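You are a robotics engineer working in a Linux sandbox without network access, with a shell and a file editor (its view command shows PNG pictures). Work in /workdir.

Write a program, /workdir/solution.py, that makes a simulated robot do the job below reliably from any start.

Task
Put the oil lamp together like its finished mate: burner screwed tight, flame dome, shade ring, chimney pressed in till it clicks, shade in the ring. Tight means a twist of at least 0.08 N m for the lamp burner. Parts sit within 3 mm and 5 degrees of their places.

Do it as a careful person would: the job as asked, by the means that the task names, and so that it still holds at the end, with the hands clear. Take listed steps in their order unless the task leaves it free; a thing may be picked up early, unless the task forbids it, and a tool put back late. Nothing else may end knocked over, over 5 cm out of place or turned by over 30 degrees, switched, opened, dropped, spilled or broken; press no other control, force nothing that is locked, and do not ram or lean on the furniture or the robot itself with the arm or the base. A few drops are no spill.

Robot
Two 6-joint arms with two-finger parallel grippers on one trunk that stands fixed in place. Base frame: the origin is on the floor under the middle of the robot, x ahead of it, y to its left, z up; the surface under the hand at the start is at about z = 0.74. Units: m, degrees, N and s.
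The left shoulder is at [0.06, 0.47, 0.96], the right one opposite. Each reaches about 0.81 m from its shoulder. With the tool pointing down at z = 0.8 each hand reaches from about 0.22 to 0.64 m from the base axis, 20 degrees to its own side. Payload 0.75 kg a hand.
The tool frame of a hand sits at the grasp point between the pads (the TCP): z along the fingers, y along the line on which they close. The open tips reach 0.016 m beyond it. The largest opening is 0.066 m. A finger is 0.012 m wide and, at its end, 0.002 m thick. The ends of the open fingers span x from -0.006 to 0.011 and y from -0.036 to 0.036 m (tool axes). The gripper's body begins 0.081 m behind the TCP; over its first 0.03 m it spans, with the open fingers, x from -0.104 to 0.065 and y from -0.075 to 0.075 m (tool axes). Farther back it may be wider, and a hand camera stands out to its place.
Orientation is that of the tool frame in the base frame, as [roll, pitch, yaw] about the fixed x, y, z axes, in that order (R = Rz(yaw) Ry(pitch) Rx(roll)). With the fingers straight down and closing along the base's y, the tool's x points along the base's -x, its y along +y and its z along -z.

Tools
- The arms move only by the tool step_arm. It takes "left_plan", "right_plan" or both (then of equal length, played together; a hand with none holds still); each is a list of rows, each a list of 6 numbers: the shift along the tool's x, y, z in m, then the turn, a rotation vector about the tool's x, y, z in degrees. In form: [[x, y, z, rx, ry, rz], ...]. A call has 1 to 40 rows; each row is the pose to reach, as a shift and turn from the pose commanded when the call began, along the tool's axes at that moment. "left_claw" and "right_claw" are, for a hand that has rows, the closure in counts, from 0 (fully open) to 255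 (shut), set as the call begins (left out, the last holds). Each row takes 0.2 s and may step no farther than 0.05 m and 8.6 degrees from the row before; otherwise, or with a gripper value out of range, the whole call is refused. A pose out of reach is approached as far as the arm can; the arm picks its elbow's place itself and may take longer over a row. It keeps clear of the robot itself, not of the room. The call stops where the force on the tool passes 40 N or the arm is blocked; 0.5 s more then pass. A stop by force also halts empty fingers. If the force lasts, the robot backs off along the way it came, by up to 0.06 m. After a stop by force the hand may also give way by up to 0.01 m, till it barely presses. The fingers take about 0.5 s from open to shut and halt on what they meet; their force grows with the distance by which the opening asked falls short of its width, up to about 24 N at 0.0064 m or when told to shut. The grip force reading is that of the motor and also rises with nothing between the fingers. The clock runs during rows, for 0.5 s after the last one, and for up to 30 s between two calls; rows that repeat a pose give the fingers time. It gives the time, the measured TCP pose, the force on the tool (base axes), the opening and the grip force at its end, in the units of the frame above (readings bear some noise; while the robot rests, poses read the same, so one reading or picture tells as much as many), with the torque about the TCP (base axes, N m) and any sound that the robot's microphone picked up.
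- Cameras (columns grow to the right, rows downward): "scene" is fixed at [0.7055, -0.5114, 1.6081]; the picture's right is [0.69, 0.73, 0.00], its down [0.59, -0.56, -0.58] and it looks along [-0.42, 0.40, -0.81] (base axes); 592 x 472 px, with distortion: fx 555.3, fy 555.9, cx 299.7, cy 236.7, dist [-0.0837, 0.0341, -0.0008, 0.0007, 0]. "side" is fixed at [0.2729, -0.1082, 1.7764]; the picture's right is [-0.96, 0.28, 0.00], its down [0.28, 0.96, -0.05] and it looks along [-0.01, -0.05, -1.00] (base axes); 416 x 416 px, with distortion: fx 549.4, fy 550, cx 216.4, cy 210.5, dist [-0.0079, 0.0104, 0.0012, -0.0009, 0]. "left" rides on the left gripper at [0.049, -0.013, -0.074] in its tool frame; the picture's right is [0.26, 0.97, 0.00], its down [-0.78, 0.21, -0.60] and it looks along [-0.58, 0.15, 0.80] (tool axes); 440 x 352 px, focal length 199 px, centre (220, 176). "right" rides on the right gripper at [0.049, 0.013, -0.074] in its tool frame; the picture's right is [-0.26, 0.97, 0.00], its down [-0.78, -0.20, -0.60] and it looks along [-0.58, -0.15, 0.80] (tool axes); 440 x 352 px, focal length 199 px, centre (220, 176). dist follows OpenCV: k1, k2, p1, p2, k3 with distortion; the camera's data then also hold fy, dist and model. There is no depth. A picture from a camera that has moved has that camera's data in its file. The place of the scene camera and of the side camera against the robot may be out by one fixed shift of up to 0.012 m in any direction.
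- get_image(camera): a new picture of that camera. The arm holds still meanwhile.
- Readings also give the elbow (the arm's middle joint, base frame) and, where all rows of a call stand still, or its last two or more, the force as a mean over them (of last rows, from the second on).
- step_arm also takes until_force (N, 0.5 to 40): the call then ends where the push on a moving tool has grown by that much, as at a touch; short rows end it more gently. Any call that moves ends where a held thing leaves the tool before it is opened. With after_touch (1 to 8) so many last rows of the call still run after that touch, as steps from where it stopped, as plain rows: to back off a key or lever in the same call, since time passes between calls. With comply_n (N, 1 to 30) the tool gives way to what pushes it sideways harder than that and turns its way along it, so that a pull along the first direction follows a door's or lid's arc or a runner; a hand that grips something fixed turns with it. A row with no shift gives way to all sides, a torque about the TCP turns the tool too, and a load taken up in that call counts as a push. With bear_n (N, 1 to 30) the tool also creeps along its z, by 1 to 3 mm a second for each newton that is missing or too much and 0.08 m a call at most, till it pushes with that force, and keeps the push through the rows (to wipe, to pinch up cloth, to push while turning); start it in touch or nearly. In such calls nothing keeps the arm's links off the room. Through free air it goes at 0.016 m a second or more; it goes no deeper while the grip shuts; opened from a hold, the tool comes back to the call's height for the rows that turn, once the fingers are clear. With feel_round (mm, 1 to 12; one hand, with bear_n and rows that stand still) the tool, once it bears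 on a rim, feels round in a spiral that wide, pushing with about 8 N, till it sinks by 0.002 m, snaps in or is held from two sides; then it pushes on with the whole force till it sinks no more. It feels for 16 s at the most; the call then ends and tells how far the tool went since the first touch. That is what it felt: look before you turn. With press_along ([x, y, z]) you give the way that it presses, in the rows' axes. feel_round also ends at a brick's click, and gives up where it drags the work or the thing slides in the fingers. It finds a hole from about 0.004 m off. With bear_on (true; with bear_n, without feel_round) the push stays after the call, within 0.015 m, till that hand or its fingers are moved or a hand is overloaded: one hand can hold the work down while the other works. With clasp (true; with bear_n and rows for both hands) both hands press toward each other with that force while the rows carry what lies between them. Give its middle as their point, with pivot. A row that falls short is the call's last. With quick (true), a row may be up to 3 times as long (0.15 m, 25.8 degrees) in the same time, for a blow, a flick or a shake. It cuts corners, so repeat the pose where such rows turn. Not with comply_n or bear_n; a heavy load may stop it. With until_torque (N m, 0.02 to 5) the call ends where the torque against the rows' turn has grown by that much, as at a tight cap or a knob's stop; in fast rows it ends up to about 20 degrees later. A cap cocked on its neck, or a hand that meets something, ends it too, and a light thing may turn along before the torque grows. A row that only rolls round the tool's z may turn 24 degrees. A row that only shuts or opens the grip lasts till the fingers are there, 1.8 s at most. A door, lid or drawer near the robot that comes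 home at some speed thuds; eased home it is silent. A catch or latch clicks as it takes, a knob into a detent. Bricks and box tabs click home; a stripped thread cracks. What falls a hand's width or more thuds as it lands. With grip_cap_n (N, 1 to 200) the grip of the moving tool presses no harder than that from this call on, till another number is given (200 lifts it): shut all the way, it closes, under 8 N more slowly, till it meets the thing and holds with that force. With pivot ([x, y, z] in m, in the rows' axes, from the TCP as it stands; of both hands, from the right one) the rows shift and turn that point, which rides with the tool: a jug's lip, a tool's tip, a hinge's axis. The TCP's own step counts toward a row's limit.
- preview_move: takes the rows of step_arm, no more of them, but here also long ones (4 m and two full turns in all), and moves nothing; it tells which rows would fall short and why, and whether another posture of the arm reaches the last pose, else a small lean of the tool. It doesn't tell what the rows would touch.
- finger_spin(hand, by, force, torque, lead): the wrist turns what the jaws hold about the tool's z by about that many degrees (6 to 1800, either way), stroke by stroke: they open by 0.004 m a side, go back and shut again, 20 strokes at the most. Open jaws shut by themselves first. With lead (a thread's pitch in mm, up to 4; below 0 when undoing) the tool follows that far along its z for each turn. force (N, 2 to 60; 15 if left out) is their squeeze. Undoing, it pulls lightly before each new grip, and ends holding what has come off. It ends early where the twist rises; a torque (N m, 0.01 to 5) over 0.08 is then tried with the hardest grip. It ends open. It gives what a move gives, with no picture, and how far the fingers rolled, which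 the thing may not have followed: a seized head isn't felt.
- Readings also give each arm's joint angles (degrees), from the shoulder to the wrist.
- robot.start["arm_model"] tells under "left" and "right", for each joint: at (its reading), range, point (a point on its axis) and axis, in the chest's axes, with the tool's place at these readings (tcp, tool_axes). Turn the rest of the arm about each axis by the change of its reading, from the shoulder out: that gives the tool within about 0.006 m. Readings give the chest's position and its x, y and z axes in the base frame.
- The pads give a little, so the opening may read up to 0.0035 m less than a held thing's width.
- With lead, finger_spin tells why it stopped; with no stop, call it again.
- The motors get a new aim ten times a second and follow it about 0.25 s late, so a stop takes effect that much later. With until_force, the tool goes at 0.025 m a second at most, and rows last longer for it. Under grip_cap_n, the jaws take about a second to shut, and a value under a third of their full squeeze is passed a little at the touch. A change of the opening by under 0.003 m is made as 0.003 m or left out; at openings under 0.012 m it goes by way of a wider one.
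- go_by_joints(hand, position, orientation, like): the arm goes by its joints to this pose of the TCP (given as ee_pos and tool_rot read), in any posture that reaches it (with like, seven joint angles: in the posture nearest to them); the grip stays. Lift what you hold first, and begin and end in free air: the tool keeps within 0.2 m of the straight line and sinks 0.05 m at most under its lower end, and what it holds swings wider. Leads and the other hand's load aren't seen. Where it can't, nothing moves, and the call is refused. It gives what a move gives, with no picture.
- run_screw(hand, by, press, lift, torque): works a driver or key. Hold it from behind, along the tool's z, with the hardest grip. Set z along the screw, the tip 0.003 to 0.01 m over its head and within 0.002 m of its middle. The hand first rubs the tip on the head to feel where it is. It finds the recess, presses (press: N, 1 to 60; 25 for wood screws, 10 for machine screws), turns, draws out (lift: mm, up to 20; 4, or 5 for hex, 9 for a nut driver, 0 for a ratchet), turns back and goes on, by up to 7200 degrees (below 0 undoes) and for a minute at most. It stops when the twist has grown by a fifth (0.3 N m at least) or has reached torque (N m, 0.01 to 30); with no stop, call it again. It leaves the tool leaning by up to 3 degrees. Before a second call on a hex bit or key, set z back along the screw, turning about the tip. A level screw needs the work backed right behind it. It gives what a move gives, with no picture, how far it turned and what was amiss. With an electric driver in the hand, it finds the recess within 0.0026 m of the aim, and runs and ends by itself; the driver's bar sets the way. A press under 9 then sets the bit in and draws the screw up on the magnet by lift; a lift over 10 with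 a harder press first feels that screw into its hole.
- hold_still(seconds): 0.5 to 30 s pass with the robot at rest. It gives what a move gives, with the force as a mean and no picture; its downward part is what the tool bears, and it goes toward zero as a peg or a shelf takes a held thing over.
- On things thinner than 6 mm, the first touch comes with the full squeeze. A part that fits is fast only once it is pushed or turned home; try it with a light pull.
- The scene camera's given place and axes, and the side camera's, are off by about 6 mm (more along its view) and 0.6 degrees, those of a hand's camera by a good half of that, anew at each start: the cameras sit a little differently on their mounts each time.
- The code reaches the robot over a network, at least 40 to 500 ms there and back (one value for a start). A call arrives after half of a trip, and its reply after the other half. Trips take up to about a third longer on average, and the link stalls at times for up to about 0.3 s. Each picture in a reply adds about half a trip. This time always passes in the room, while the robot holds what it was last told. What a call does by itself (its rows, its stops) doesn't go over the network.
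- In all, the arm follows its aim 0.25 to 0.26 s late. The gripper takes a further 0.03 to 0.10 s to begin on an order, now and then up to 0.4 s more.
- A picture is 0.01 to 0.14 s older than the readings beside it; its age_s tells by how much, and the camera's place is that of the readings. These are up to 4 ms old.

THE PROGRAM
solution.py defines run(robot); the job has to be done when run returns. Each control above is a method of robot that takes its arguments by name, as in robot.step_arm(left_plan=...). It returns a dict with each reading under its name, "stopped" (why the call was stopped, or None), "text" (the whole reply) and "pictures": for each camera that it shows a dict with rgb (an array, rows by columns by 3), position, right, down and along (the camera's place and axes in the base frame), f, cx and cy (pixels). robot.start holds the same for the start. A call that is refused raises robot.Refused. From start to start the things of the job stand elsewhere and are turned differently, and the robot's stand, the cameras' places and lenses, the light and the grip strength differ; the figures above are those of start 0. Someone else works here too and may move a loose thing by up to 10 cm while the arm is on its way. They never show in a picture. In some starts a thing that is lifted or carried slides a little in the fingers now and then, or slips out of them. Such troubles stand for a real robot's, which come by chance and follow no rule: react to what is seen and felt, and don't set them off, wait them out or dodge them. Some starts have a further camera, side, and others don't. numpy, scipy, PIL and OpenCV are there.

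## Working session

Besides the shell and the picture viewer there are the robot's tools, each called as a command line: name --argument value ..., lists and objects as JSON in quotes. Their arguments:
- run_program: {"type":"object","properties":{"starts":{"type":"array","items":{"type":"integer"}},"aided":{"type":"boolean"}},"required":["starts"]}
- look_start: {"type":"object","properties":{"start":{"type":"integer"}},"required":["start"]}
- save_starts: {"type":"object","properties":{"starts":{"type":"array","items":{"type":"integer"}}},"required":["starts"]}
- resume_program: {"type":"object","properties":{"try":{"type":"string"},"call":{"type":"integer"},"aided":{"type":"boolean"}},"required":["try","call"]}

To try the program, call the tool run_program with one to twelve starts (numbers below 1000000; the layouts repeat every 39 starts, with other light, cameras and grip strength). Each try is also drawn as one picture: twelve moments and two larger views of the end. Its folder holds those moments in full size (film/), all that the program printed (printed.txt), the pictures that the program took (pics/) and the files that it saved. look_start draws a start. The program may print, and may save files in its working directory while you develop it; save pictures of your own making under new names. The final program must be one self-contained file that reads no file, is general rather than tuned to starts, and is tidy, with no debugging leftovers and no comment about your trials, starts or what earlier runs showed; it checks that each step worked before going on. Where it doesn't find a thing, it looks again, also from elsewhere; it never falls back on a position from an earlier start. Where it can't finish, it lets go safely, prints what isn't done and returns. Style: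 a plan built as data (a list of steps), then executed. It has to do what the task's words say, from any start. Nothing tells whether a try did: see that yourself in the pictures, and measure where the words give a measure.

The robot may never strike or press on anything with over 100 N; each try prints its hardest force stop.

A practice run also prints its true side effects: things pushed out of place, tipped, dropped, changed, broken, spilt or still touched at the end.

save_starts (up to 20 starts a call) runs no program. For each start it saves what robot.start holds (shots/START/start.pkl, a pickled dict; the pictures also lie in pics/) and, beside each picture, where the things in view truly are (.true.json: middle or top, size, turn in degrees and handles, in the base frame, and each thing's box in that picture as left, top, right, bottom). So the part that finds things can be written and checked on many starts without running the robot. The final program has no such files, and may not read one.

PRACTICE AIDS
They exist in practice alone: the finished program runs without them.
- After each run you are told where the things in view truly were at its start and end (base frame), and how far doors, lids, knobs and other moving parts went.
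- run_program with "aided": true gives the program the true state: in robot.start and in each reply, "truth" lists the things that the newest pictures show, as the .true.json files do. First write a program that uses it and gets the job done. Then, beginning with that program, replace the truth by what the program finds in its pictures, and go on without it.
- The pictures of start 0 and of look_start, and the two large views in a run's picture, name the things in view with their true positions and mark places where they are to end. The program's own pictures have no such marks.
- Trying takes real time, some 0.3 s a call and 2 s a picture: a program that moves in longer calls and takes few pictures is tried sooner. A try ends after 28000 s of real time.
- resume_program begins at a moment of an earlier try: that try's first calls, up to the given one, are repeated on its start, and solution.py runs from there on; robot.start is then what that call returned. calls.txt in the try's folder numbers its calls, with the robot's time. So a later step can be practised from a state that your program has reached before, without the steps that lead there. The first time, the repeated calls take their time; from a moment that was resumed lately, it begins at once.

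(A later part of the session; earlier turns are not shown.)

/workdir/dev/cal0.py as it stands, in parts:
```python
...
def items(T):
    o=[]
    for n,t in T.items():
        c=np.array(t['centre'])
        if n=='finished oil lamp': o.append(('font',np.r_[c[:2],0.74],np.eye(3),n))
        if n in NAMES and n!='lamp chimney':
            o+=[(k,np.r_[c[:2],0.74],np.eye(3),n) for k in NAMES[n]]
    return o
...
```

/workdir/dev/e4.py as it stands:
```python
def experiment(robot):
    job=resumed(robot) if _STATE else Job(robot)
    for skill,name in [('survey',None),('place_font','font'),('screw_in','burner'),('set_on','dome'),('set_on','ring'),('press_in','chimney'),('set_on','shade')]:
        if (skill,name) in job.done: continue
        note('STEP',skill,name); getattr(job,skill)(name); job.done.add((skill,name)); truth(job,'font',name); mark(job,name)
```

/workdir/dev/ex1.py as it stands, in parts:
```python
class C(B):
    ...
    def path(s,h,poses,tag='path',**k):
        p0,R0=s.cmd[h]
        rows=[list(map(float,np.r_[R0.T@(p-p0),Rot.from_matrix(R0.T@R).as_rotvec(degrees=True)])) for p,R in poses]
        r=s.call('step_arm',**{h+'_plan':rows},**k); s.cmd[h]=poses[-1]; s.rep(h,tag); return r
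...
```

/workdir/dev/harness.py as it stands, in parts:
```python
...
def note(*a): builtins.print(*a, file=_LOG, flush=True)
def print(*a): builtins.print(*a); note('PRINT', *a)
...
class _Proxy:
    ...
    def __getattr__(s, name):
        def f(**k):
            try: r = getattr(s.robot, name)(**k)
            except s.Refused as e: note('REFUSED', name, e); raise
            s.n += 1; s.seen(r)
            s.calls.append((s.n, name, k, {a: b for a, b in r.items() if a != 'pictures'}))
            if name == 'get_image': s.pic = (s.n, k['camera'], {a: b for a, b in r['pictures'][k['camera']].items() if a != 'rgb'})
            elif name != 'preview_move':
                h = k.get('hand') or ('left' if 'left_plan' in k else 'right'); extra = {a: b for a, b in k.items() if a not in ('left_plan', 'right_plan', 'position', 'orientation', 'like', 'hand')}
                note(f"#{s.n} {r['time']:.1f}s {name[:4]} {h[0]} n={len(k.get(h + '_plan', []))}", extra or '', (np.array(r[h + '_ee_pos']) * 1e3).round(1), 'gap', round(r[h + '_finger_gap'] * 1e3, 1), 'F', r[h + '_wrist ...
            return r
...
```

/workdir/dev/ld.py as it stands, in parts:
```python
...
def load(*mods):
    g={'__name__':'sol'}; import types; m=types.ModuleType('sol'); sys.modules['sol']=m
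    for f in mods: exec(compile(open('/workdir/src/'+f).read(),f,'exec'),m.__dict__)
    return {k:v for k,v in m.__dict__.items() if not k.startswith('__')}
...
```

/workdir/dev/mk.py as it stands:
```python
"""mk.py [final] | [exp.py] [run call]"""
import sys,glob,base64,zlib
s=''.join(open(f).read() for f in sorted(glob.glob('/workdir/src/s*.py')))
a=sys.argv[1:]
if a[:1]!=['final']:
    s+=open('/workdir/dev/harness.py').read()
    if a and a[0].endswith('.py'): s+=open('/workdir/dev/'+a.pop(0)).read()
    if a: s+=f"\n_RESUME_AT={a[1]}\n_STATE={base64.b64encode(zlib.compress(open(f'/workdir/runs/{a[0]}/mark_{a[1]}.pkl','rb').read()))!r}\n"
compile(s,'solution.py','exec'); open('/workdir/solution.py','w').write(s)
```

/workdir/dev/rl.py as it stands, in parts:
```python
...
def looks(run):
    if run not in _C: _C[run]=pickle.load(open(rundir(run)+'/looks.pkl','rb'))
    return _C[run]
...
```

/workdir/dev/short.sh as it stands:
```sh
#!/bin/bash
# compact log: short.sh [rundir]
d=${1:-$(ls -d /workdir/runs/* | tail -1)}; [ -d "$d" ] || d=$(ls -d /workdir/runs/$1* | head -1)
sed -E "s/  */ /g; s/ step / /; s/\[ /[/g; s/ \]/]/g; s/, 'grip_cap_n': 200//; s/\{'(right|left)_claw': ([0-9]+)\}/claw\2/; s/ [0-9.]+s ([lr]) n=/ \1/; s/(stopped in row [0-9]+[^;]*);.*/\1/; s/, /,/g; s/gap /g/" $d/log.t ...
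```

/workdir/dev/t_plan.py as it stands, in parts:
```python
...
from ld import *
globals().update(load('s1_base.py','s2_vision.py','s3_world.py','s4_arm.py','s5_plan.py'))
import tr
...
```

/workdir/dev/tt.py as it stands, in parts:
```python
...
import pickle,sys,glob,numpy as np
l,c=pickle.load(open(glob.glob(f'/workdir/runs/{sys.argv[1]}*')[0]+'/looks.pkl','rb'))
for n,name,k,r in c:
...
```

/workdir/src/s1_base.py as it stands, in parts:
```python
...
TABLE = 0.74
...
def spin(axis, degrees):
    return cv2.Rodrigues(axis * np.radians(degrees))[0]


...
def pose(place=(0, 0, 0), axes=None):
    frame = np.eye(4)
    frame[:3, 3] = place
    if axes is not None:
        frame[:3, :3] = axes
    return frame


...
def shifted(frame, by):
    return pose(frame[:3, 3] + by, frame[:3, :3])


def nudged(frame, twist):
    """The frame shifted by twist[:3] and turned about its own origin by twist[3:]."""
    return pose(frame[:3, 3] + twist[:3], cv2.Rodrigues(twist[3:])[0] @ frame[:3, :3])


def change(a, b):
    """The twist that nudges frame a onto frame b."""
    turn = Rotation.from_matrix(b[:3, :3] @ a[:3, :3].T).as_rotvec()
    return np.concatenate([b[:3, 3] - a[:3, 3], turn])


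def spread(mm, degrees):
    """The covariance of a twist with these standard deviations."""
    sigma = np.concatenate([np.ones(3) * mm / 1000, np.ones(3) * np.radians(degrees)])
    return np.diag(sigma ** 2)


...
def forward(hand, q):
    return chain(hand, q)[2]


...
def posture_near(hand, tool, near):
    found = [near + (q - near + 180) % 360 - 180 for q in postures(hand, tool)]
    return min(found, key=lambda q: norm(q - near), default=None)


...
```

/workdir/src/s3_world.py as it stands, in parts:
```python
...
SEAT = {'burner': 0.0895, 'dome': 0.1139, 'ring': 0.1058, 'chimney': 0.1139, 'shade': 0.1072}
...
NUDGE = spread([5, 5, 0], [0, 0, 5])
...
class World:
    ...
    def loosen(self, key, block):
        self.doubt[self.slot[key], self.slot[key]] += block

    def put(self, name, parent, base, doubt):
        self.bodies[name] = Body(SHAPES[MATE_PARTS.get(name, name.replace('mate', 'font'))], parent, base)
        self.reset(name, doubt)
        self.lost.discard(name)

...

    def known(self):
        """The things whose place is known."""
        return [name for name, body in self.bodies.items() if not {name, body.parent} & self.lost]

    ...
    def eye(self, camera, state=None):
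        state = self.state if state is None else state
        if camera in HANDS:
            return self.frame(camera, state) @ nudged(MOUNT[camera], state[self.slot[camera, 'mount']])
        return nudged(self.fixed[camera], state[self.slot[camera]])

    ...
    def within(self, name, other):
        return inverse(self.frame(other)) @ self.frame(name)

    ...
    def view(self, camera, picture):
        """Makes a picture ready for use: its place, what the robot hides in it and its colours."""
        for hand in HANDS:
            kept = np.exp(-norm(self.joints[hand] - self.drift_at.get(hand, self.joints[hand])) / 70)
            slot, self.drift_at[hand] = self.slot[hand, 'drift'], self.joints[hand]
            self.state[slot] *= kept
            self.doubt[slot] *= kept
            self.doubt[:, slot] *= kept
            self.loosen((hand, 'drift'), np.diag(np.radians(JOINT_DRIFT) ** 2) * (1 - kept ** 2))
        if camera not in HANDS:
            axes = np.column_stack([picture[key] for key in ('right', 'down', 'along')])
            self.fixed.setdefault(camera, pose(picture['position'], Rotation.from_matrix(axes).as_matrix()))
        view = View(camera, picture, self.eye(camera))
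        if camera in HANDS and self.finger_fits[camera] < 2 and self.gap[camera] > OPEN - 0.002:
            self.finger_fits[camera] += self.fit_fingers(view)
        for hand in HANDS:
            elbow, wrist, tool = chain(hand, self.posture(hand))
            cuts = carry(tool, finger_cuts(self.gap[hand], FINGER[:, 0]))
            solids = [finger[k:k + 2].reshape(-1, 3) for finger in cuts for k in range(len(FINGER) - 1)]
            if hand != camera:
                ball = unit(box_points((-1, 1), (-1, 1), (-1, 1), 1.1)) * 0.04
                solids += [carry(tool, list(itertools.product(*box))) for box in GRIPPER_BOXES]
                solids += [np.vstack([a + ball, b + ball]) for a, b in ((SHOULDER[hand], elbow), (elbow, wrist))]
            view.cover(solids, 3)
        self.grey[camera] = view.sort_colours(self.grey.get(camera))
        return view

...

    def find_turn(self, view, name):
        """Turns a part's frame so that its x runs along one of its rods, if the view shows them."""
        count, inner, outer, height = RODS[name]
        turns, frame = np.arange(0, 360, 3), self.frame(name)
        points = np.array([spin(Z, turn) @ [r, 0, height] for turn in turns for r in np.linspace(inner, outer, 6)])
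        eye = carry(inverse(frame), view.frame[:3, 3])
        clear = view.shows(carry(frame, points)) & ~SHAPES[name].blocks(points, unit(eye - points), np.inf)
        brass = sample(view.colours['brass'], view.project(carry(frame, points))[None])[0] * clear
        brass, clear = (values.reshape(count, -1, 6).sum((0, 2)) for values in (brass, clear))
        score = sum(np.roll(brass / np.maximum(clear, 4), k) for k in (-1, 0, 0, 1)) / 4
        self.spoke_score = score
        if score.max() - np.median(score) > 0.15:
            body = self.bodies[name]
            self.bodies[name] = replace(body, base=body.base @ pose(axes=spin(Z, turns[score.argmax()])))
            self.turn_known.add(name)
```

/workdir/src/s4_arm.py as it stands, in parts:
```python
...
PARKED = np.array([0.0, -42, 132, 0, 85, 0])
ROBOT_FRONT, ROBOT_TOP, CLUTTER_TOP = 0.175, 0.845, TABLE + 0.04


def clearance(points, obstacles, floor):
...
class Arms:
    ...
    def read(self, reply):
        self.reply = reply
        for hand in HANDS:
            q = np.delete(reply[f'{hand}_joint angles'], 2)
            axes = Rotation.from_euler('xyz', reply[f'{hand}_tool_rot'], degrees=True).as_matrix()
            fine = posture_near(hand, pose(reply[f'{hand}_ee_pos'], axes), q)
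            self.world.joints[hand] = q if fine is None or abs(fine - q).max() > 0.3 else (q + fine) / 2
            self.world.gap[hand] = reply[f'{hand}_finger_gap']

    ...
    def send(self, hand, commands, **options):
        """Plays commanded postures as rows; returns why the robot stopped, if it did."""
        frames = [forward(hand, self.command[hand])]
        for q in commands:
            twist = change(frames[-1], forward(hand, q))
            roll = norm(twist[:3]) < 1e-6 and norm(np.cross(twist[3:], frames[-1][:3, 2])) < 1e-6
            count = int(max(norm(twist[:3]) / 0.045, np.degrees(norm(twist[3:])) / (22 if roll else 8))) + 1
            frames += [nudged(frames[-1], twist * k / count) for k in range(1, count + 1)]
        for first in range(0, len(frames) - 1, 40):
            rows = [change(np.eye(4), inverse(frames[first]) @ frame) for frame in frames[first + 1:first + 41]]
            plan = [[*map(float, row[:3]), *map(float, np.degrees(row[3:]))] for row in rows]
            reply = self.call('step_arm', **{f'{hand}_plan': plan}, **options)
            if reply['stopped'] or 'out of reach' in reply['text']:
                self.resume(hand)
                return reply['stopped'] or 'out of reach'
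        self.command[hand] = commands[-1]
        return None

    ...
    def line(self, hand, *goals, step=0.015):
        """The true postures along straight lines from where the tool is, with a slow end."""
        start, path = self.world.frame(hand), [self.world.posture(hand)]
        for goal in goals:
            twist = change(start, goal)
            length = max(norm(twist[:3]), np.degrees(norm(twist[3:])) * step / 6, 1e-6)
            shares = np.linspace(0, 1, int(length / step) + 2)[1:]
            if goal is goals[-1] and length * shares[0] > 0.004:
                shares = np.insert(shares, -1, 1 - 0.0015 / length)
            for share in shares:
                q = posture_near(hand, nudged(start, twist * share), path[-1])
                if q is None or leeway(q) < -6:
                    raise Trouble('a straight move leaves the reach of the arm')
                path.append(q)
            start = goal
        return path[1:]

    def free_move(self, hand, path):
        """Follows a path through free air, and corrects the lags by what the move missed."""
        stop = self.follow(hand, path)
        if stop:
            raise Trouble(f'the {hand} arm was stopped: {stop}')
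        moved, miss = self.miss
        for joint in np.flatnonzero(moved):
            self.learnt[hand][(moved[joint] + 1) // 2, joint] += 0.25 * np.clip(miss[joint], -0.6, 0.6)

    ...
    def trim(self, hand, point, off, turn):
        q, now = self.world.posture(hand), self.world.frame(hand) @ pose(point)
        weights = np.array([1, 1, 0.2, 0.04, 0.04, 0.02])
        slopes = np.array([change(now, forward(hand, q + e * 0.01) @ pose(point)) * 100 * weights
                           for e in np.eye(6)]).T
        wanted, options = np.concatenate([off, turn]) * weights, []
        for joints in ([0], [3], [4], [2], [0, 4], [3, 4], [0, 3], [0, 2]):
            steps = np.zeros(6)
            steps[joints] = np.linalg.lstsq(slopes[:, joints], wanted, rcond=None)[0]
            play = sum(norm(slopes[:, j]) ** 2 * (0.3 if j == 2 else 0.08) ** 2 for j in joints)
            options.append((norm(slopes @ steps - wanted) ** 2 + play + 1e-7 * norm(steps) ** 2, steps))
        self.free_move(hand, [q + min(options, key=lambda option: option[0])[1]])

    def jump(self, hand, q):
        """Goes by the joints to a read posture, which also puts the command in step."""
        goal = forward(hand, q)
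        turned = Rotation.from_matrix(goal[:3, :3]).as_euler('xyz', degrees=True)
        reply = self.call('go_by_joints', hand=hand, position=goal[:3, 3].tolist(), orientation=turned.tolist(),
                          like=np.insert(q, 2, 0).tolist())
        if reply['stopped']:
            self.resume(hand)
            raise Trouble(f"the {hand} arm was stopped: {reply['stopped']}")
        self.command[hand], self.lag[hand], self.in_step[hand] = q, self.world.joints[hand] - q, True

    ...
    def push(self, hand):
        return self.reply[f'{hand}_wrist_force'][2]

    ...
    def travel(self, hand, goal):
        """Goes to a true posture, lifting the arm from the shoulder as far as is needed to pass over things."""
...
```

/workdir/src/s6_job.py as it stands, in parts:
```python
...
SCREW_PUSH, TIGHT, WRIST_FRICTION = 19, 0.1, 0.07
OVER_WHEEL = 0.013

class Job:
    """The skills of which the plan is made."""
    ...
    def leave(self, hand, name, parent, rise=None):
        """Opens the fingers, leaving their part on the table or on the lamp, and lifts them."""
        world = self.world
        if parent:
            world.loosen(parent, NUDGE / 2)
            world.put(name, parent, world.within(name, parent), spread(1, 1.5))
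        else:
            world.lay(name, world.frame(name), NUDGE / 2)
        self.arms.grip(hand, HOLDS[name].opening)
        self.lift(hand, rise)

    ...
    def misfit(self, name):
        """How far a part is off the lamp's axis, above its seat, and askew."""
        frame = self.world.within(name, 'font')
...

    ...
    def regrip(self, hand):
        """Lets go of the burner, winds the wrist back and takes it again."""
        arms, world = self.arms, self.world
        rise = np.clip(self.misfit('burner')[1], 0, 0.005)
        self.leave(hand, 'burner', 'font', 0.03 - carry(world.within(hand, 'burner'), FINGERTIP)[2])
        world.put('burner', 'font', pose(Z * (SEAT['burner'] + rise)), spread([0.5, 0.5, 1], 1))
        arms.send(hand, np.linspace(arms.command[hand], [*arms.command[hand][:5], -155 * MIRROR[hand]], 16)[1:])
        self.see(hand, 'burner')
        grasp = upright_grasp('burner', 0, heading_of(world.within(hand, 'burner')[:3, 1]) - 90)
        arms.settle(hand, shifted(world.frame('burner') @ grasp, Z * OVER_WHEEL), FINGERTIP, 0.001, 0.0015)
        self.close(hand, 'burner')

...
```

```bash
cd /workdir; grep '^D' runs/018_start0/log.txt | sed -E 's/  */ /g' | cut -d'|' -f1,3
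```

```text
D start [ 0.15 -0.28 -0.9 0.18 -0.22 -0.2 ] | [-0.06 0.38 0.54 -0.17 0.5 0.2 ]
D step1 [ 0.23 -0.03 -0.74 0.28 -0.12 -0.1 ] | [-0.16 0.23 0.27 -0.21 -0.11 0.06]
D step1 [ 0.31 0.22 -0.58 0.38 -0.02 -0. ] | [-0.21 0.36 0.17 0.05 -0.02 0.03]
D step1 [ 0.39 0.47 -0.42 0.48 0.08 0.1 ] | [-0.27 0.39 0.05 -0.07 -0.09 -0.15]
D step1 [ 0.47 0.72 -0.26 0.58 0.18 0.2 ] | [-0.18 0.27 0.05 -0.13 -0.07 -0.09]
D step1 [ 0.55 0.97 -0.1 0.68 0.28 0.3 ] | [-0.16 0.42 -0.02 -0.24 -0.2 -0.09]
D step1 [0.63 1.22 0.06 0.78 0.38 0.4 ] | [-0.23 0.38 0.24 -0.33 -0.18 -0.09]
D step1 [0.71 1.47 0.22 0.88 0.48 0.5 ] | [-0.3 0.31 0.11 -0.03 -0.13 -0.21]
D step1 [0.79 1.72 0.38 0.98 0.58 0.6 ] | [-0.31 0.28 0.18 -0.13 -0.17 -0.19]
D step1 [0.87 1.97 0.54 1.08 0.68 0.7 ] | [-0.07 0.12 0.33 -0.24 -0.16 0.03]
D step-1 [0.79 1.72 0.38 0.98 0.58 0.6 ] | [ 0.05 0.39 0.49 -0.16 0.21 0.18]
D step-1 [0.71 1.47 0.22 0.88 0.48 0.5 ] | [ 0.11 0.65 0.59 -0.14 0.02 0.22]
D step-1 [0.63 1.22 0.06 0.78 0.38 0.4 ] | [ 0.19 0.88 0.52 -0.05 0.31 0.32]
D step-1 [ 0.55 0.97 -0.1 0.68 0.28 0.3 ] | [ 0.27 1.14 0.67 -0.08 0.23 0.46]
D step-1 [ 0.47 0.72 -0.26 0.58 0.18 0.2 ] | [0.04 1.37 0.79 0.05 0.08 0.23]
D step-1 [ 0.39 0.47 -0.42 0.48 0.08 0.1 ] | [ 0.09 1.63 0.9 0.16 0.22 -0.25]
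D step-1 [ 0.31 0.22 -0.58 0.38 -0.02 -0. ] | [-0.02 1.78 0.81 0.06 0.19 -0.2 ]
D step-1 [ 0.23 -0.03 -0.74 0.28 -0.12 -0.1 ] | [ 0.06 1.95 0.55 -0.04 0.3 -0.01]
D step-1 [ 0.15 -0.28 -0.9 0.18 -0.22 -0.2 ] | [ 0.04 1.97 0.5 0.07 0.34 -0.1 ]
D step-1 [ 0.07 -0.53 -1.06 0.08 -0.32 -0.3 ] | [ 0.04 1.76 0.57 -0.16 0.22 -0.17]
D step-1 [-0.01 -0.78 -1.22 -0.02 -0.42 -0.4 ] | [ 0.11 1.68 0.72 -0.06 0.1 -0.08]
D step-1 [-0.09 -1.03 -1.38 -0.12 -0.52 -0.5 ] | [ 0.18 1.64 0.88 0.04 -0.12 0.01]
D step1 [-0.01 -0.78 -1.22 -0.02 -0.42 -0.4 ] | [ 0.09 1.39 0.69 -0.05 -0.19 -0.1 ]
D step1 [ 0.07 -0.53 -1.06 0.08 -0.32 -0.3 ] | [ 0.02 1.14 0.48 -0.04 -0.19 -0.31]
D step1 [ 0.15 -0.28 -0.9 0.18 -0.22 -0.2 ] | [-0.04 0.87 0.34 -0.09 -0.2 -0.19]
D step1 [ 0.23 -0.03 -0.74 0.28 -0.12 -0.1 ] | [-0.13 0.6 0.19 -0.16 0.01 -0.31]
D step1 [ 0.31 0.22 -0.58 0.38 -0.02 -0. ] | [-0.2 0.38 0.05 -0.25 -0.04 -0.4 ]
D step1 [ 0.39 0.47 -0.42 0.48 0.08 0.1 ] | [-0.27 0.53 -0.03 -0.07 -0.15 -0.09]
D step1 [ 0.47 0.72 -0.26 0.58 0.18 0.2 ] | [-0.18 0.31 -0.05 -0.14 -0.17 -0.08]
D step1 [ 0.55 0.97 -0.1 0.68 0.28 0.3 ] | [-0.09 0.13 0.58 -0.23 -0.38 0.03]
D step1 [0.63 1.22 0.06 0.78 0.38 0.4 ] | [-0.15 0.14 0.48 -0.05 -0.01 -0.05]
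D jump-1 [-0.01 -0.78 -1.22 -0.02 -0.42 -0.4 ] | [0.19 1.51 1.43 0.25 0.04 0.09]
D wait [-0.01 -0.78 -1.22 -0.02 -0.42 -0.4 ] | [ 0.21 1.5 1.38 -0.08 -0.03 0.13]
D jump1 [0.63 1.22 0.06 0.78 0.38 0.4 ] | [-0.12 -0.01 0.82 -0.25 -0.68 -0.19]
D wait [0.63 1.22 0.06 0.78 0.38 0.4 ] | [-0.1 0.06 0.91 -0.19 -0.7 -0.13]
D jump-1 [-0.01 -0.78 -1.22 -0.02 -0.42 -0.4 ] | [ 0.1 1.46 1.53 0.07 -0.2 -0.07]
D wait [-0.01 -0.78 -1.22 -0.02 -0.42 -0.4 ] | [ 0.1 1.4 1.32 0.06 -0.19 -0.07]
D jump1 [0.63 1.22 0.06 0.78 0.38 0.4 ] | [-0.35 -0.63 1.44 -0.05 -0.8 -0.46]
D wait [0.63 1.22 0.06 0.78 0.38 0.4 ] | [-0.33 -0.55 1.43 -0.08 -0.66 -0.38]
D slow-1 [-0.01 -0.78 -1.22 -0.02 -0.42 -0.4 ] | [0.09 1.46 0.85 0.15 0.21 0.22]
D slow1 [0.63 1.22 0.06 0.78 0.38 0.4 ] | [-0.13 -0.03 0.04 -0.36 0.03 -0.28]
D slow-1 [-0.01 -0.78 -1.22 -0.02 -0.42 -0.4 ] | [0.23 1.7 0.68 0.06 0.36 0.21]
D slow1 [0.63 1.22 0.06 0.78 0.38 0.4 ] | [-0.03 0.19 0.04 -0.35 0.01 0.22]
D one0 -1 [-0.01 1.22 0.06 0.78 0.38 0.4 ] | [ 0.23 0.18 0.13 -0.29 0.02 0.14]
D one0 1 [0.63 1.22 0.06 0.78 0.38 0.4 ] | [-0.13 0.2 0.23 -0.28 0. 0.11]
D one1 -1 [ 0.63 -0.78 0.06 0.78 0.38 0.4 ] | [-0.13 1.45 0.56 0.05 0.03 0.1 ]
D one1 1 [0.63 1.22 0.06 0.78 0.38 0.4 ] | [-0.12 0.26 0.55 0.08 0.09 -0.21]
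D one2 -1 [ 0.63 1.22 -1.22 0.78 0.38 0.4 ] | [-0.11 0.29 0.64 -0.08 0.11 -0.15]
D one2 1 [0.63 1.22 0.06 0.78 0.38 0.4 ] | [-0.13 0.36 0.26 -0.05 -0.01 -0.13]
D one4 -1 [ 0.63 1.22 0.06 0.78 -0.42 0.4 ] | [-0.06 0.43 0.21 0.08 0.36 -0.09]
D one4 1 [0.63 1.22 0.06 0.78 0.38 0.4 ] | [-0.06 0.46 0.25 0.12 0.04 -0.09]
```

```bash
cd /workdir; cat > dev/e5.py <<'EOF'
def experiment(robot):
    job=Job(robot); a=job.arms; w=job.world; h='right'
    a.jump('left',PARKED); a.jump(h,PARKED)
    q0=np.array([35.,20,90,0,66,-80])
    a.travel(h,q0); q0=a.command[h]; f0=forward(h,q0); R=spin(Z,-35)
    pats={'A':[24],'B':[12,23.6,23.8,24],'C':np.linspace(0,24,9)[1:],'D':np.linspace(0,24,25)[1:],'E':[*np.linspace(0,24,9)[1:],24,24,24],'F':[8,14,18,21,22.5,23.5,24]}
    res={k:[] for k in pats}
    for rep in range(8):
      for k,p in pats.items():
        a.send(h,[posture_near(h,shifted(f0,-Z*d/1000),q0) for d in p])
        res[k].append(np.r_[R@(forward(h,w.joints[h])[:3,3]-forward(h,a.command[h])[:3,3])*1e3,w.joints[h]-a.command[h]])
        a.send(h,[posture_near(h,shifted(f0,-Z*d/1000),q0) for d in (12,0)])
    for k,r in res.items():
        r=np.array(r); note('D',k,'mean',r.mean(0),'sd',r.std(0)); note('D',r[:,0])
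EOF
python3 dev/mk.py e5.py
```

```text
(no output)
```

run_program --starts '[0]'

```text
start 0: the program ran to its end; ended at 190 s after 99 calls; force stops 0; side effects: none; picture: runs/019_start0/film.png
truly, at the start (base frame, m): china lamp font middle [0.447, -0.204, 0.788], turned -74.0 degrees; flame dome middle [0.402, -0.116, 0.753], turned 82.0 degrees; shade ring middle [0.505, -0.012, 0.744], turned -53.0 degrees; lamp shade middle [0.465, -0.384, 0.774], turned -4.0 degrees; lamp burner middle [0.283, -0.115, 0.76], turned -24.0 degrees; lamp chimney middle [0.278, -0.407, 0.76], turned 40.0 degrees; cracked idler wheel middle [0.398, 0.245, 0.745], turned -90.0 degrees; new idler wheel middle [0.308, 0.25, 0.745], turned -90.0 degrees; green scrap tray middle [0.513, 0.225, 0.751], turned -90.0 degrees; finished oil lamp middle [0.698, -0.12, 0.851], turned -120.0 degrees; tent card middle [0.678, 0.0, 0.765], turned -90.0 degrees
truly, at the end (base frame, m): china lamp font middle [0.447, -0.204, 0.788], turned -74.0 degrees; flame dome middle [0.402, -0.116, 0.753], turned 82.0 degrees; shade ring middle [0.505, -0.012, 0.744], turned -53.0 degrees; lamp shade middle [0.465, -0.384, 0.774], turned -4.0 degrees; lamp burner middle [0.283, -0.115, 0.76], turned -24.0 degrees; lamp chimney middle [0.278, -0.407, 0.76], turned 40.0 degrees; finished oil lamp middle [0.698, -0.12, 0.851], turned -120.0 degrees; portable record player middle [0.428, 0.44, 0.796], turned -90.0 degrees; tent card middle [0.678, 0.0, 0.765], turned -90.0 degrees; turntable platter middle [0.368, 0.668, 0.76], turned -90.0 degrees; new idler wheel middle [0.308, 0.25, 0.745], turned -90.0 degrees; cracked idler wheel middle [0.398, 0.245, 0.745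], turned -90.0 degrees
```

```bash
cd /workdir; grep -E '^D|real' runs/019_start0/log.txt | sed -E 's/  */ /g'
```

```text
D A mean [-1.73 -0.45 -2.91 -0.05 0.29 0.11 -0.01 0.25 -0.13] sd [0.99 0.23 1.1 0.04 0.18 0.22 0.05 0.16 0.03]
D [-0.25 -3.11 -0.7 -3.16 -0.98 -1.93 -1.82 -1.91]
D B mean [-1.85 -0.48 -2.85 -0.05 0.24 0.17 -0.02 0.19 -0.16] sd [0.57 0.28 0.68 0.04 0.13 0.16 0.02 0.08 0.05]
D [-0.68 -2.43 -1.85 -1.78 -2.49 -1.38 -2.35 -1.85]
D C mean [-1.6 -0.37 -2.38 -0.04 0.23 0.09 -0.03 0.25 -0.13] sd [0.56 0.22 0.45 0.03 0.09 0.16 0.02 0.09 0.03]
D [-2.08 -0.54 -1.62 -2.42 -1.57 -2.04 -1.49 -1.05]
D D mean [-1.76 -0.38 -2.92 -0.04 0.26 0.15 -0.02 0.19 -0.13] sd [0.38 0.22 0.52 0.03 0.05 0.13 0.02 0.09 0.04]
D [-2.26 -1.62 -1.15 -1.84 -2.17 -1.21 -1.9 -1.96]
D E mean [-1.72 -0.47 -2.67 -0.05 0.24 0.13 -0.02 0.21 -0.15] sd [0.43 0.12 0.83 0.01 0.07 0.14 0.02 0.12 0.04]
D [-1.64 -1.44 -2.78 -1.87 -1.65 -1.59 -1.31 -1.49]
D F mean [-1.39 -0.43 -2.74 -0.05 0.3 0.06 -0.02 0.22 -0.13] sd [0.2 0.24 0.51 0.03 0.04 0.08 0.03 0.1 0.05]
D [-1.4 -1.76 -1.18 -1.4 -1.48 -1.09 -1.54 -1.26]
real 104 cpu 1
```

```bash
cd /workdir; python3 - <<'EOF'
import re
p='src/s4_arm.py'; s=open(p).read()
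s=s.replace("""            shares = np.linspace(0, 1, int(length / step) + 2)[1:]
            if goal is goals[-1] and length * shares[0] > 0.004:
                shares = np.insert(shares, -1, 1 - 0.0015 / length)
            for share in shares:
                q = posture_near(hand, nudged(start, twist * share), path[-1])
""","""            ending = [left for left in SLOW_END if left < 0.7 * length] if goal is goals[-1] else [0]
            for left in [*np.linspace(length, ending[0], int((length - ending[0]) / step) + 2)[1:-1], *ending]:
                q = posture_near(hand, nudged(start, twist * (1 - left / length)), path[-1])
""")
s=s.replace("ROBOT_FRONT, ROBOT_TOP, CLUTTER_TOP = 0.175, 0.845, TABLE + 0.04\n","ROBOT_FRONT, ROBOT_TOP, CLUTTER_TOP = 0.175, 0.845, TABLE + 0.04\nSLOW_END = (0.01, 0.006, 0.003, 0.0015, 0.0005, 0)\n")
s=s.replace("self.free_move(hand, [q + min(options, key=lambda option: option[0])[1]])","steps = min(options, key=lambda option: option[0])[1]\n        self.free_move(hand, [q + steps * share for share in (0.4, 0.7, 0.9, 1)])")
s=s.replace("+= 0.25 * np.clip(miss[joint], -0.6, 0.6)","+= 0.2 * np.clip(miss[joint], -0.6, 0.6)")
open(p,'w').write(s)
p='src/s6_job.py'; s=open(p).read()
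s=s.replace("""            world.loosen(parent, NUDGE / 2)
            world.put(name, parent, world.within(name, parent), spread(1, 1.5))
""","""            world.mount(name)
""")
s=s.replace("""        rise = np.clip(self.misfit('burner')[1], 0, 0.005)
""","")
s=s.replace("""        world.put('burner', 'font', pose(Z * (SEAT['burner'] + rise)), spread([0.5, 0.5, 1], 1))
""","""        world.put('burner', 'font', pose(Z * (SEAT['burner'] + 0.002)), spread([0.5, 0.5, 1.5], 1))
""")
s=s.replace("OVER_WHEEL = 0.013","OVER_WHEEL = 0.0145")
open(p,'w').write(s)
p='src/s3_world.py'; s=open(p).read()
s=s.replace('''    def known(self):
''','''    def mount(self, name):
        """Enters a held part as left on the lamp, which may have been drawn along under it."""
        part, font = self.within(name, 'font'), self.bodies['font']
        aside = part[:3, 3] * [1, 1, 0]
        self.bodies['font'] = replace(font, base=shifted(font.base, font.base[:3, :3] @ aside))
        self.loosen('font', NUDGE / 2)
        self.put(name, 'font', shifted(part, -aside), spread(2, 2.5))

    def known(self):
''')
s=s.replace("\n\n\n    def find_turn","\n\n    def find_turn")
open(p,'w').write(s)
EOF
python3 dev/mk.py e4.py 017_start0 8
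```

```text
(no output)
```

resume_program --try "017_start0" --call 8 --aided true

```text
start 0: the program ran to its end; ended at 210 s after 96 calls; force stops 0; side effects: nl burner is still touched; picture: runs/020_start0/film.png
truly, at the start (base frame, m): china lamp font middle [0.447, -0.204, 0.788], turned -74.0 degrees; flame dome middle [0.402, -0.116, 0.753], turned 82.0 degrees; shade ring middle [0.505, -0.012, 0.744], turned -53.0 degrees; lamp shade middle [0.465, -0.384, 0.774], turned -4.0 degrees; lamp burner middle [0.283, -0.115, 0.76], turned -24.0 degrees; lamp chimney middle [0.278, -0.407, 0.76], turned 40.0 degrees; cracked idler wheel middle [0.398, 0.245, 0.745], turned -90.0 degrees; new idler wheel middle [0.308, 0.25, 0.745], turned -90.0 degrees; green scrap tray middle [0.513, 0.225, 0.751], turned -90.0 degrees; finished oil lamp middle [0.698, -0.12, 0.851], turned -120.0 degrees; tent card middle [0.678, 0.0, 0.765], turned -90.0 degrees
truly, at the end (base frame, m): china lamp font middle [0.464, -0.179, 0.788], turned -129.0 degrees; flame dome middle [0.402, -0.116, 0.753], turned 82.0 degrees; shade ring middle [0.505, -0.012, 0.744], turned -53.0 degrees; lamp shade middle [0.465, -0.384, 0.774], turned -4.0 degrees; lamp burner middle [0.466, -0.184, 0.849], turned -71.0 degrees; lamp chimney middle [0.278, -0.407, 0.76], turned 40.0 degrees; finished oil lamp middle [0.698, -0.12, 0.851], turned -120.0 degrees; tent card middle [0.678, 0.0, 0.765], turned -90.0 degrees; portable record player middle [0.428, 0.44, 0.796], turned -90.0 degrees; turntable platter middle [0.368, 0.668, 0.76], turned -90.0 degrees; new idler wheel middle [0.308, 0.25, 0.745], turned -90.0 degrees; cracked idler wheel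 middle [0.398, 0.245, 0.745], turned -90.0 degrees; green scrap tray middle [0.513, 0.225, 0.751], turned -90.0 degrees
aceback (most recent call last):
  File "solution.py", line 1725, in run
    try: (globals().get('experiment') or _run)(_P)
         ~~~~~~~~~~~~~~~~~~~~~~~~~~~~~~~~~~~~~^^^^
  File "solution.py", line 1736, in experiment
    note('STEP',skill,name); getattr(job,skill)(name); job.done.add((skill,name)); truth(job,'font',name); mark(job,name)
                             ~~~~~~~~~~~~~~~~~~^^^^^^
  File "solution.py", line 1624, in screw_in
    self.regrip(hand)
    ~~~~~~~~~~~^^^^^^
  File "solution.py", line 1689, in new
    r = old(self, *a, **k)
  File "solution.py", line 1594, in regrip
    self.close(hand, 'burner')
    ~~~~~~~~~~^^^^^^^^^^^^^^^^
  File "solution.py", line 1411, in close
    self.feel(hand)
    ~~~~~~~~~^^^^^^
  File "solution.py", line 1358, in feel
    raise Trouble(f'the {name} is not between the fingers')
<run_path>.Trouble: the burner is not between the fingers
```

```bash
cd /workdir; dev/short.sh | cut -c1-200 | sed -n '/>> align right burner/,$p' | grep -v claw
```

```text
>> align right burner 0.011
#28 r7 [445.2 -203.7 863.3] g46.0 F [-2.7,-1.6,2.2] [-0.08,0.29,0.02]
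#29 r4 [446. -202.1 862.2] g46.0 F [-7.2,-5.6,1.1] [-0.1,-0.08,0.05]
#30 r5 [447.3 -203.7 863.] g46.0 F [-5.0,-2.2,2.5] [-0.15,0.14,0.02]
#31 r4 [445.9 -201.4 862.7] g46.0 F [-1.0,-1.1,2.4] [-0.18,0.18,0.03]
#32 r4 [446.3 -201.9 862.6] g46.0 F [-2.7,-2.4,0.7] [-0.04,0.17,-0.04]
#33 look right fo:0.77/0.7/1 bu:0.84/0.7/0 ri:0.95/0.2/1 | err fo[3.7 -2.6 0.] ri[3.2 -3.7 0.5] bu[3.6 -1.8 -1.1]t0.6/1
>> sink right burner 0.005
#34 r5 [448.9 -202.2 855.8] g45.5 F [3.2,2.0,8.8] [-0.32,0.81,-0.01]
 misfit [0.19 2.34 2.39] 0.3
#35 r3 [449.6 -201.9 855.] g45.5 F [2.7,1.4,16.0] [-0.34,0.66,-0.06]
#36 r3 [449.7 -201.9 854.8] g45.5 F [1.2,-0.7,18.0] [-0.38,0.55,-0.09]
#37 r28 {'until_torque': 0.1} [450.8 -206.9 852.7] g45.0 F [-1.3,-0.3,14.0] [0.2,-0.18,0.03]
>> regrip right
>> leave right burner font 0.023196862291718908
#39 r6 [450.8 -206.5 876.3] g66.0 F [0.9,0.6,-6.0] [0.16,-0.21,0.01]
#40 r15 [452.5 -206.4 879.9] g66.0 F [-0.9,-0.1,-3.8] [0.1,-0.19,-0.01]
#41 look right sh:0.88/0.4/0 fo:0.87/0.8/1 bu:0.81/1.0/3 ri:0.82/0.5/1 do:0.96/0.7/0 | err fo[2.5 -2.5 0.] do[3.3 -3.2 0.5] ri[2.6 -3.3 0.5] sh[3.9 -2.4 0.5] bu[2.6 -2.4 -1.]t0.9/0
#42 r5 [448.6 -203. 871.9] g66.0 F [-7.9,-5.5,0.2] [0.14,-0.23,0.05]
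#43 r2 [449. -201.5 870.9] g66.0 F [-2.6,-2.3,2.5] [-0.07,0.03,0.03]
#44 r4 [447.9 -202.2 869.5] g66.0 F [2.4,1.2,1.6] [0.11,-0.16,0.05]
#46 r3 [448.2 -202.7 869.1] g39.5 F [1.6,-0.1,14.9] [-0.15,0.25,-0.01]
#47 r3 [447.9 -203.1 869.1] g39.5 F [-0.8,-0.9,16.9] [-0.23,0.21,0.0]
#48 r3 [448.1 -203. 869.1] g39.5 F [-0.1,-1.2,17.1] [-0.23,0.2,0.0]
#49 r38 {'until_torque': 0.1} [451.5 -203.4 866.8] g39.3 F [-4.3,-3.5,9.2] [0.21,-0.58,0.02]
>> regrip right
>> leave right burner font 0.009361864997377546
#51 r5 [451.7 -202.7 876.2] g66.0 F [4.0,2.8,-4.9] [0.07,-0.14,0.08]
#52 r15 [452.3 -202.7 877.9] g66.0 F [7.2,5.1,-2.8] [-0.11,0.2,0.0]
#53 look right sh:0.93/0.3/0 fo:0.92/0.8/1 bu:0.82/1.0/3 ri:0.82/0.5/1 do:0.87/0.8/0 | err fo[1.9 -2. 0.] do[2.7 -3.2 0.5] ri[2.2 -3.3 0.5] sh[3.3 -2.5 0.5] bu[2.2 -2.6 -0.8]t1.1/0
#54 r5 [447.7 -201. 869.5] g66.0 F [-6.4,-4.3,0.6] [0.17,-0.15,-0.01]
#55 r4 [446.2 -198.1 868.2] g66.0 F [-2.4,-2.2,2.0] [-0.24,0.16,0.06]
#56 r4 [447.1 -198.7 868.2] g66.0 F [1.0,1.0,2.3] [-0.11,0.24,0.0]
#58 r3 [448.8 -198.7 867.9] g39.3 F [1.8,-0.1,13.7] [-0.28,0.19,0.05]
#59 r3 [449.3 -198.6 867.2] g39.3 F [0.4,-1.0,16.2] [-0.25,0.2,0.02]
#60 r3 [449.4 -198.5 867.] g39.3 F [-3.4,-2.3,16.4] [-0.29,0.21,-0.01]
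#61 r3 [449.6 -198.4 867.] g39.3 F [-4.1,-3.8,20.0] [-0.37,0.28,0.0]
#62 r38 {'until_torque': 0.1} [452.8 -196.9 865.2] g39.3 F [3.0,3.4,14.6] [-0.14,-0.13,0.02]
>> regrip right
>> leave right burner font 0.009863695383953156
#64 r5 [453.2 -197.6 876.8] g66.0 F [1.5,2.0,-5.6] [0.11,-0.23,0.03]
#65 r15 [456. -197.1 879.5] g66.0 F [6.2,4.5,-4.0] [0.05,-0.17,0.02]
#66 look right sh:0.91/0.4/1 fo:0.92/0.8/1 bu:0.77/1.0/5 ri:0.79/0.6/2 do:0.95/0.6/0 | err fo[2.1 -2.1 0.] do[2.5 -3. 0.5] ri[2. -3.1 0.5] sh[2.9 -2.4 0.5] bu[2.3 -2.1 0.1]t1.2/0
#67 r5 [449.4 -192.8 871.] g66.0 F [-6.2,-4.6,1.7] [-0.15,0.05,0.07]
#68 r3 [450.2 -192.4 870.2] g66.0 F [-2.6,-1.9,2.2] [0.13,-0.24,0.03]
#69 r2 [450.2 -192.4 870.7] g66.0 F [11.9,9.2,-2.4] [-0.14,0.21,-0.01]
#70 r3 [449.8 -192.8 869.8] g66.0 F [11.6,8.3,-2.4] [-0.13,0.23,0.02]
#71 r2 [449.9 -193.3 869.3] g66.0 F [10.5,7.2,-0.7] [-0.12,0.24,-0.04]
#73 r3 [450.4 -193.8 868.7] g39.5 F [5.7,3.8,6.9] [-0.27,0.29,-0.01]
#74 r3 [452.1 -191.9 868.6] g39.5 F [1.1,0.5,11.6] [-0.21,0.23,0.01]
#75 r3 [452.7 -192. 867.8] g39.5 F [-0.8,-0.4,13.9] [-0.25,0.23,0.0]
#76 r3 [453. -192.3 867.] g39.3 F [-1.1,-1.3,18.1] [-0.35,0.25,0.02]
#77 r38 {'until_torque': 0.1} [457.4 -188.1 863.8] g39.3 F [9.1,7.7,9.8] [-0.15,0.08,0.0]
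>> regrip right
>> leave right burner font 0.008099501792098888
#79 r4 [460. -193.1 872.] g66.0 F [1.8,1.4,-6.2] [0.15,-0.22,-0.04]
#80 r15 [461.2 -192.3 875.9] g66.0 F [4.3,4.3,-2.6] [-0.09,0.24,0.02]
#81 look right sh:0.83/0.3/1 fo:0.93/0.8/1 bu:0.76/1.0/7 ri:0.80/0.8/2 do:0.68/0.4/0 | err fo[2.2 -2.3 0.] do[2.4 -2.9 0.5] ri[2. -2.9 0.5] sh[2.9 -2.5 0.5] bu[2. -2.2 0.2]t1.2/0
#82 r5 [453.7 -185.7 868.5] g66.0 F [-3.3,-2.9,1.4] [-0.06,0.13,0.01]
#84 r3 [454.7 -184.3 868.2] g39.3 F [-7.4,-4.5,13.2] [-0.33,0.18,0.04]
#85 r3 [456.4 -183.3 867.2] g39.5 F [-6.6,-5.0,11.9] [0.2,-0.12,-0.01]
#86 r3 [457. -183.5 866.8] g39.5 F [-7.3,-7.1,17.7] [-0.12,0.23,0.0]
#87 r37 {'until_torque': 0.1} [456.1 -177.8 864.4] g39.3 F [-4.0,-2.9,-0.1] [0.07,-0.29,-0.05] stopped in row 5 (right hand): the torque grew by the amount asked
#88 r3 [456.5 -177.7 864.3] g39.3 F [-2.1,-0.5,11.2] [-0.61,0.51,-0.01]
#89 r3 [457. -177.4 864.4] g39.5 F [-2.7,-2.0,17.7] [-0.77,0.67,-0.08]
#90 r5 [462.3 -179.5 864.7] g39.5 F [-0.4,-2.0,12.0] [-0.66,0.58,0.15]
>> regrip right
>> leave right burner font 0.007053972610335326
#92 r4 [461.6 -172.2 883.6] g66.0 F [5.2,3.9,-3.9] [-0.1,0.04,0.03]
#93 r15 [463. -171.2 886.8] g66.0 F [5.7,3.6,-4.4] [0.11,-0.11,-0.03]
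#94 look right sh:0.91/0.3/1 fo:0.94/0.8/1 bu:0.82/1.0/7 ri:0.78/1.0/2 do:0.99/1.0/0 | err fo[2.4 -2.9 0.] do[2.4 -2.9 0.5] ri[2. -2.9 0.5] sh[3. -2.5 0.5] bu[2.4 -2.6 1.7]t1.7/0
#95 r6 [462. -178.5 878.5] g66.0 F [-10.3,-6.2,0.4] [0.1,-0.23,0.02]
#96 r5 [462.5 -179.5 878.1] g66.0 F [-9.7,-6.3,0.5] [0.13,-0.23,0.07]
#97 r5 [461. -181.2 875.2] g66.0 F [0.7,1.3,3.2] [-0.18,0.17,0.05]
#98 r4 [463. -180.7 875.9] g66.0 F [-4.2,-3.8,3.2] [-0.13,0.27,0.0]
#99 r4 [460.8 -180.5 872.7] g66.0 F [-4.1,-2.7,2.5] [0.09,-0.12,0.03]
#100 r3 [463.1 -179.3 871.7] g66.0 F [1.2,2.0,2.0] [-0.1,0.23,0.0]
#101 r3 [463.8 -178.7 877.8] g66.0 F [12.4,8.6,-1.0] [-0.13,0.21,-0.02]
#102 r5 [462.5 -179.9 874.5] g66.0 F [-8.0,-5.9,0.6] [0.17,-0.1,-0.03]
#103 r4 [462.7 -180.8 873.1] g66.0 F [-6.8,-5.4,0.7] [0.1,-0.06,0.0]
 settle False [1.95 0.31 4.82] [0.17 -0.57 0.03] q [35. 34. 76. 1. 71. -155.]
Traceback (most recent call last):
 File "solution.py",line 1725,in run
 try: (globals().get('experiment') or _run)(_P)
 ~~~~~~~~~~~~~~~~~~~~~~~~~~~~~~~~~~~~~^^^^
 File "solution.py",line 1736,in experiment
 note('STEP',skill,name); getattr(job,skill)(name); job.done.add((skill,name)); truth(job,'font',name); mark(job,name)
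 ~~~~~~~~~~~~~~~~~~^^^^^^
 File "solution.py",line 1624,in screw_in
 self.regrip(hand)
 ~~~~~~~~~~~^^^^^^
 File "solution.py",line 1689,in new
 r = old(self,*a,**k)
 File "solution.py",line 1594,in regrip
 self.close(hand,'burner')
 ~~~~~~~~~~^^^^^^^^^^^^^^^^
 File "solution.py",line 1411,in close
 self.feel(hand)
 ~~~~~~~~~^^^^^^
 File "solution.py",line 1358,in feel
 raise Trouble(f'the {name} is not between the fingers')
<run_path>.Trouble: the burner is not between the fingers

real 169 cpu 3
```

```bash
cd /workdir/dev; cat ld.py; cat > stiff.py <<'EOF'
from ld import *
globals().update(load('s1_base.py'))
import glob,re
np.set_printoptions(linewidth=200,suppress=True,precision=3)
def jac(h,q):
    f=forward(h,q); return np.array([change(f,forward(h,q+e*1e-3))/np.radians(1e-3) for e in np.eye(6)]).T
rows=[]
for run in sys.argv[1:]:
    l,c=pickle.load(open(glob.glob(f'/workdir/runs/{run}*')[0]+'/looks.pkl','rb'))
    cmd={}
    for n,name,k,r in c:
        if name=='go_by_joints':
            h=k['hand']; cmd[h]=pose(k['position'],Rotation.from_euler('xyz',k['orientation'],degrees=True).as_matrix())
        elif name=='step_arm':
            h='left' if 'left_plan' in k else 'right'
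            if h not in cmd: continue
            if r['stopped']: cmd.pop(h); continue
            row=np.array(k[h+'_plan'][-1]); cmd[h]=cmd[h]@pose(row[:3],Rotation.from_rotvec(row[3:],degrees=True).as_matrix())
        else: continue
        q=np.delete(r[h+'_joint angles'],2); qc=posture_near(h,cmd[h],q)
        tau=jac(h,q).T@np.r_[r[h+'_wrist_force'],r[h+'_ft_torque']]
        rows.append(np.r_[q-qc,tau,q,r[h+'_wrist_force'][2]])
R=np.array(rows); print(len(R))
for j in range(6):
    A=np.c_[R[:,6+j],np.ones(len(R))]; x,*_=np.linalg.lstsq(A,R[:,j],rcond=None)
    print(j,'deg/Nm',x,'kp',57.3/x[0],'res',(A@x-R[:,j]).std(),'tau range',R[:,6+j].min(),R[:,6+j].max())
for r in R[R[:,-1]>12][:12]: print(r[:6],r[6:12],r[-1])
EOF
python3 stiff.py 017; python3 stiff.py 018 019
```

```text
import sys,pickle,time; sys.path.insert(0,'/workdir/dev')
def load(*mods):
    g={'__name__':'sol'}; import types; m=types.ModuleType('sol'); sys.modules['sol']=m
    for f in mods: exec(compile(open('/workdir/src/'+f).read(),f,'exec'),m.__dict__)
    return {k:v for k,v in m.__dict__.items() if not k.startswith('__')}
TRUE={'font':'china lamp font','burner':'lamp burner','dome':'flame dome','ring':'shade ring','shade':'lamp shade','chimney':'lamp chimney','mate':'finished oil lamp'}
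65
0 deg/Nm [ 0.31  -0.002] kp 185.03350504330706 res 0.23161249869257272 tau range -0.504693142757252 1.21272178450027
1 deg/Nm [0.181 0.746] kp 317.2997932387607 res 0.43481083546121485 tau range -8.238342669940327 2.8210653725757924
2 deg/Nm [0.127 0.269] kp 450.9584811329991 res 0.34173136903471335 tau range -5.468873689819116 3.3035584488780527
3 deg/Nm [0.541 0.002] kp 105.82569238474683 res 0.16168579097406668 tau range -0.22155080559062984 0.6022017246651683
4 deg/Nm [0.171 0.227] kp 334.1676088888145 res 0.3879923971620997 tau range -2.213628906842624 2.4501801184819585
5 deg/Nm [ 2.474 -0.121] kp 23.164004932396175 res 0.29297005650784225 tau range -0.07934858067863133 0.06727324360538653
[ 0.031 -0.333 -0.214 -0.583  1.126  0.297] [-0.056 -8.238 -3.405 -0.113  1.422  0.005] 19.6
[ 0.418 -0.104 -0.241  0.286  0.011 -0.584] [ 0.722 -6.497 -5.469  0.007 -1.275 -0.008] 12.5
[-0.158 -0.567 -0.048 -0.047  0.888 -0.039] [-0.061 -6.592 -2.14  -0.059  1.426  0.021] 15.8
[-0.158 -0.627 -0.169 -0.048  0.869 -0.037] [-0.    -7.133 -2.401  0.013  1.425  0.041] 16.9
[-0.158 -0.533 -0.247 -0.048  1.053 -0.036] [-0.505 -6.33  -0.987 -0.195  2.07   0.04 ] 15.8
[-0.158 -0.695 -0.364 -0.049  1.132 -0.035] [-0.001 -7.817 -3.202 -0.108  1.14   0.04 ] 18.1
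[ 0.701 -0.059 -0.466  0.347  0.429 -0.656] [ 1.213 -6.634 -4.269  0.602 -0.427 -0.022] 13.4
[ 0.244 -0.324 -0.281 -0.053  0.855  0.163] [ 0.051 -7.145 -4.814 -0.123 -0.217  0.043] 15.3
[ 0.244 -0.604 -0.225 -0.053  0.979  0.064] [ 0.279 -8.12  -4.365 -0.122  0.607  0.044] 18.3
[ 0.099 -0.227 -0.688  0.153  0.615 -0.906] [ 0.577 -7.009 -5.145 -0.017 -0.936 -0.041] 13.6
[-0.225 -0.396 -0.281  0.081  0.783 -0.317] [-0.125 -8.185 -4.194 -0.088  0.606 -0.006] 18.1
[ 0.225 -0.091 -0.471 -0.13   0.488 -0.488] [ 0.688 -7.286 -4.859  0.018 -0.423 -0.078] 14.9
152
0 deg/Nm [ 0.106 -0.037] kp 540.0558002501882 res 0.10902561740727075 tau range -0.6104162083551813 0.5601516297151007
1 deg/Nm [0.401 0.773] kp 142.9913896954955 res 0.24810077668354336 tau range -1.972364077765787 2.8045441858400952
2 deg/Nm [0.247 0.547] kp 231.5370891054156 res 0.35055150762153026 tau range -3.4677276855530033 3.25508333707075
3 deg/Nm [ 0.112 -0.076] kp 513.8855654249204 res 0.09252039936287929 tau range -0.22803284105344068 0.3567883849374109
4 deg/Nm [0.2   0.015] kp 286.45357846494454 res 0.2613198742907001 tau range -2.2227788375957314 2.0154923231307653
5 deg/Nm [ 0.969 -0.109] kp 59.15824887758902 res 0.13031435344281378 tau range -0.07389997613020902 0.06114465536463332
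```

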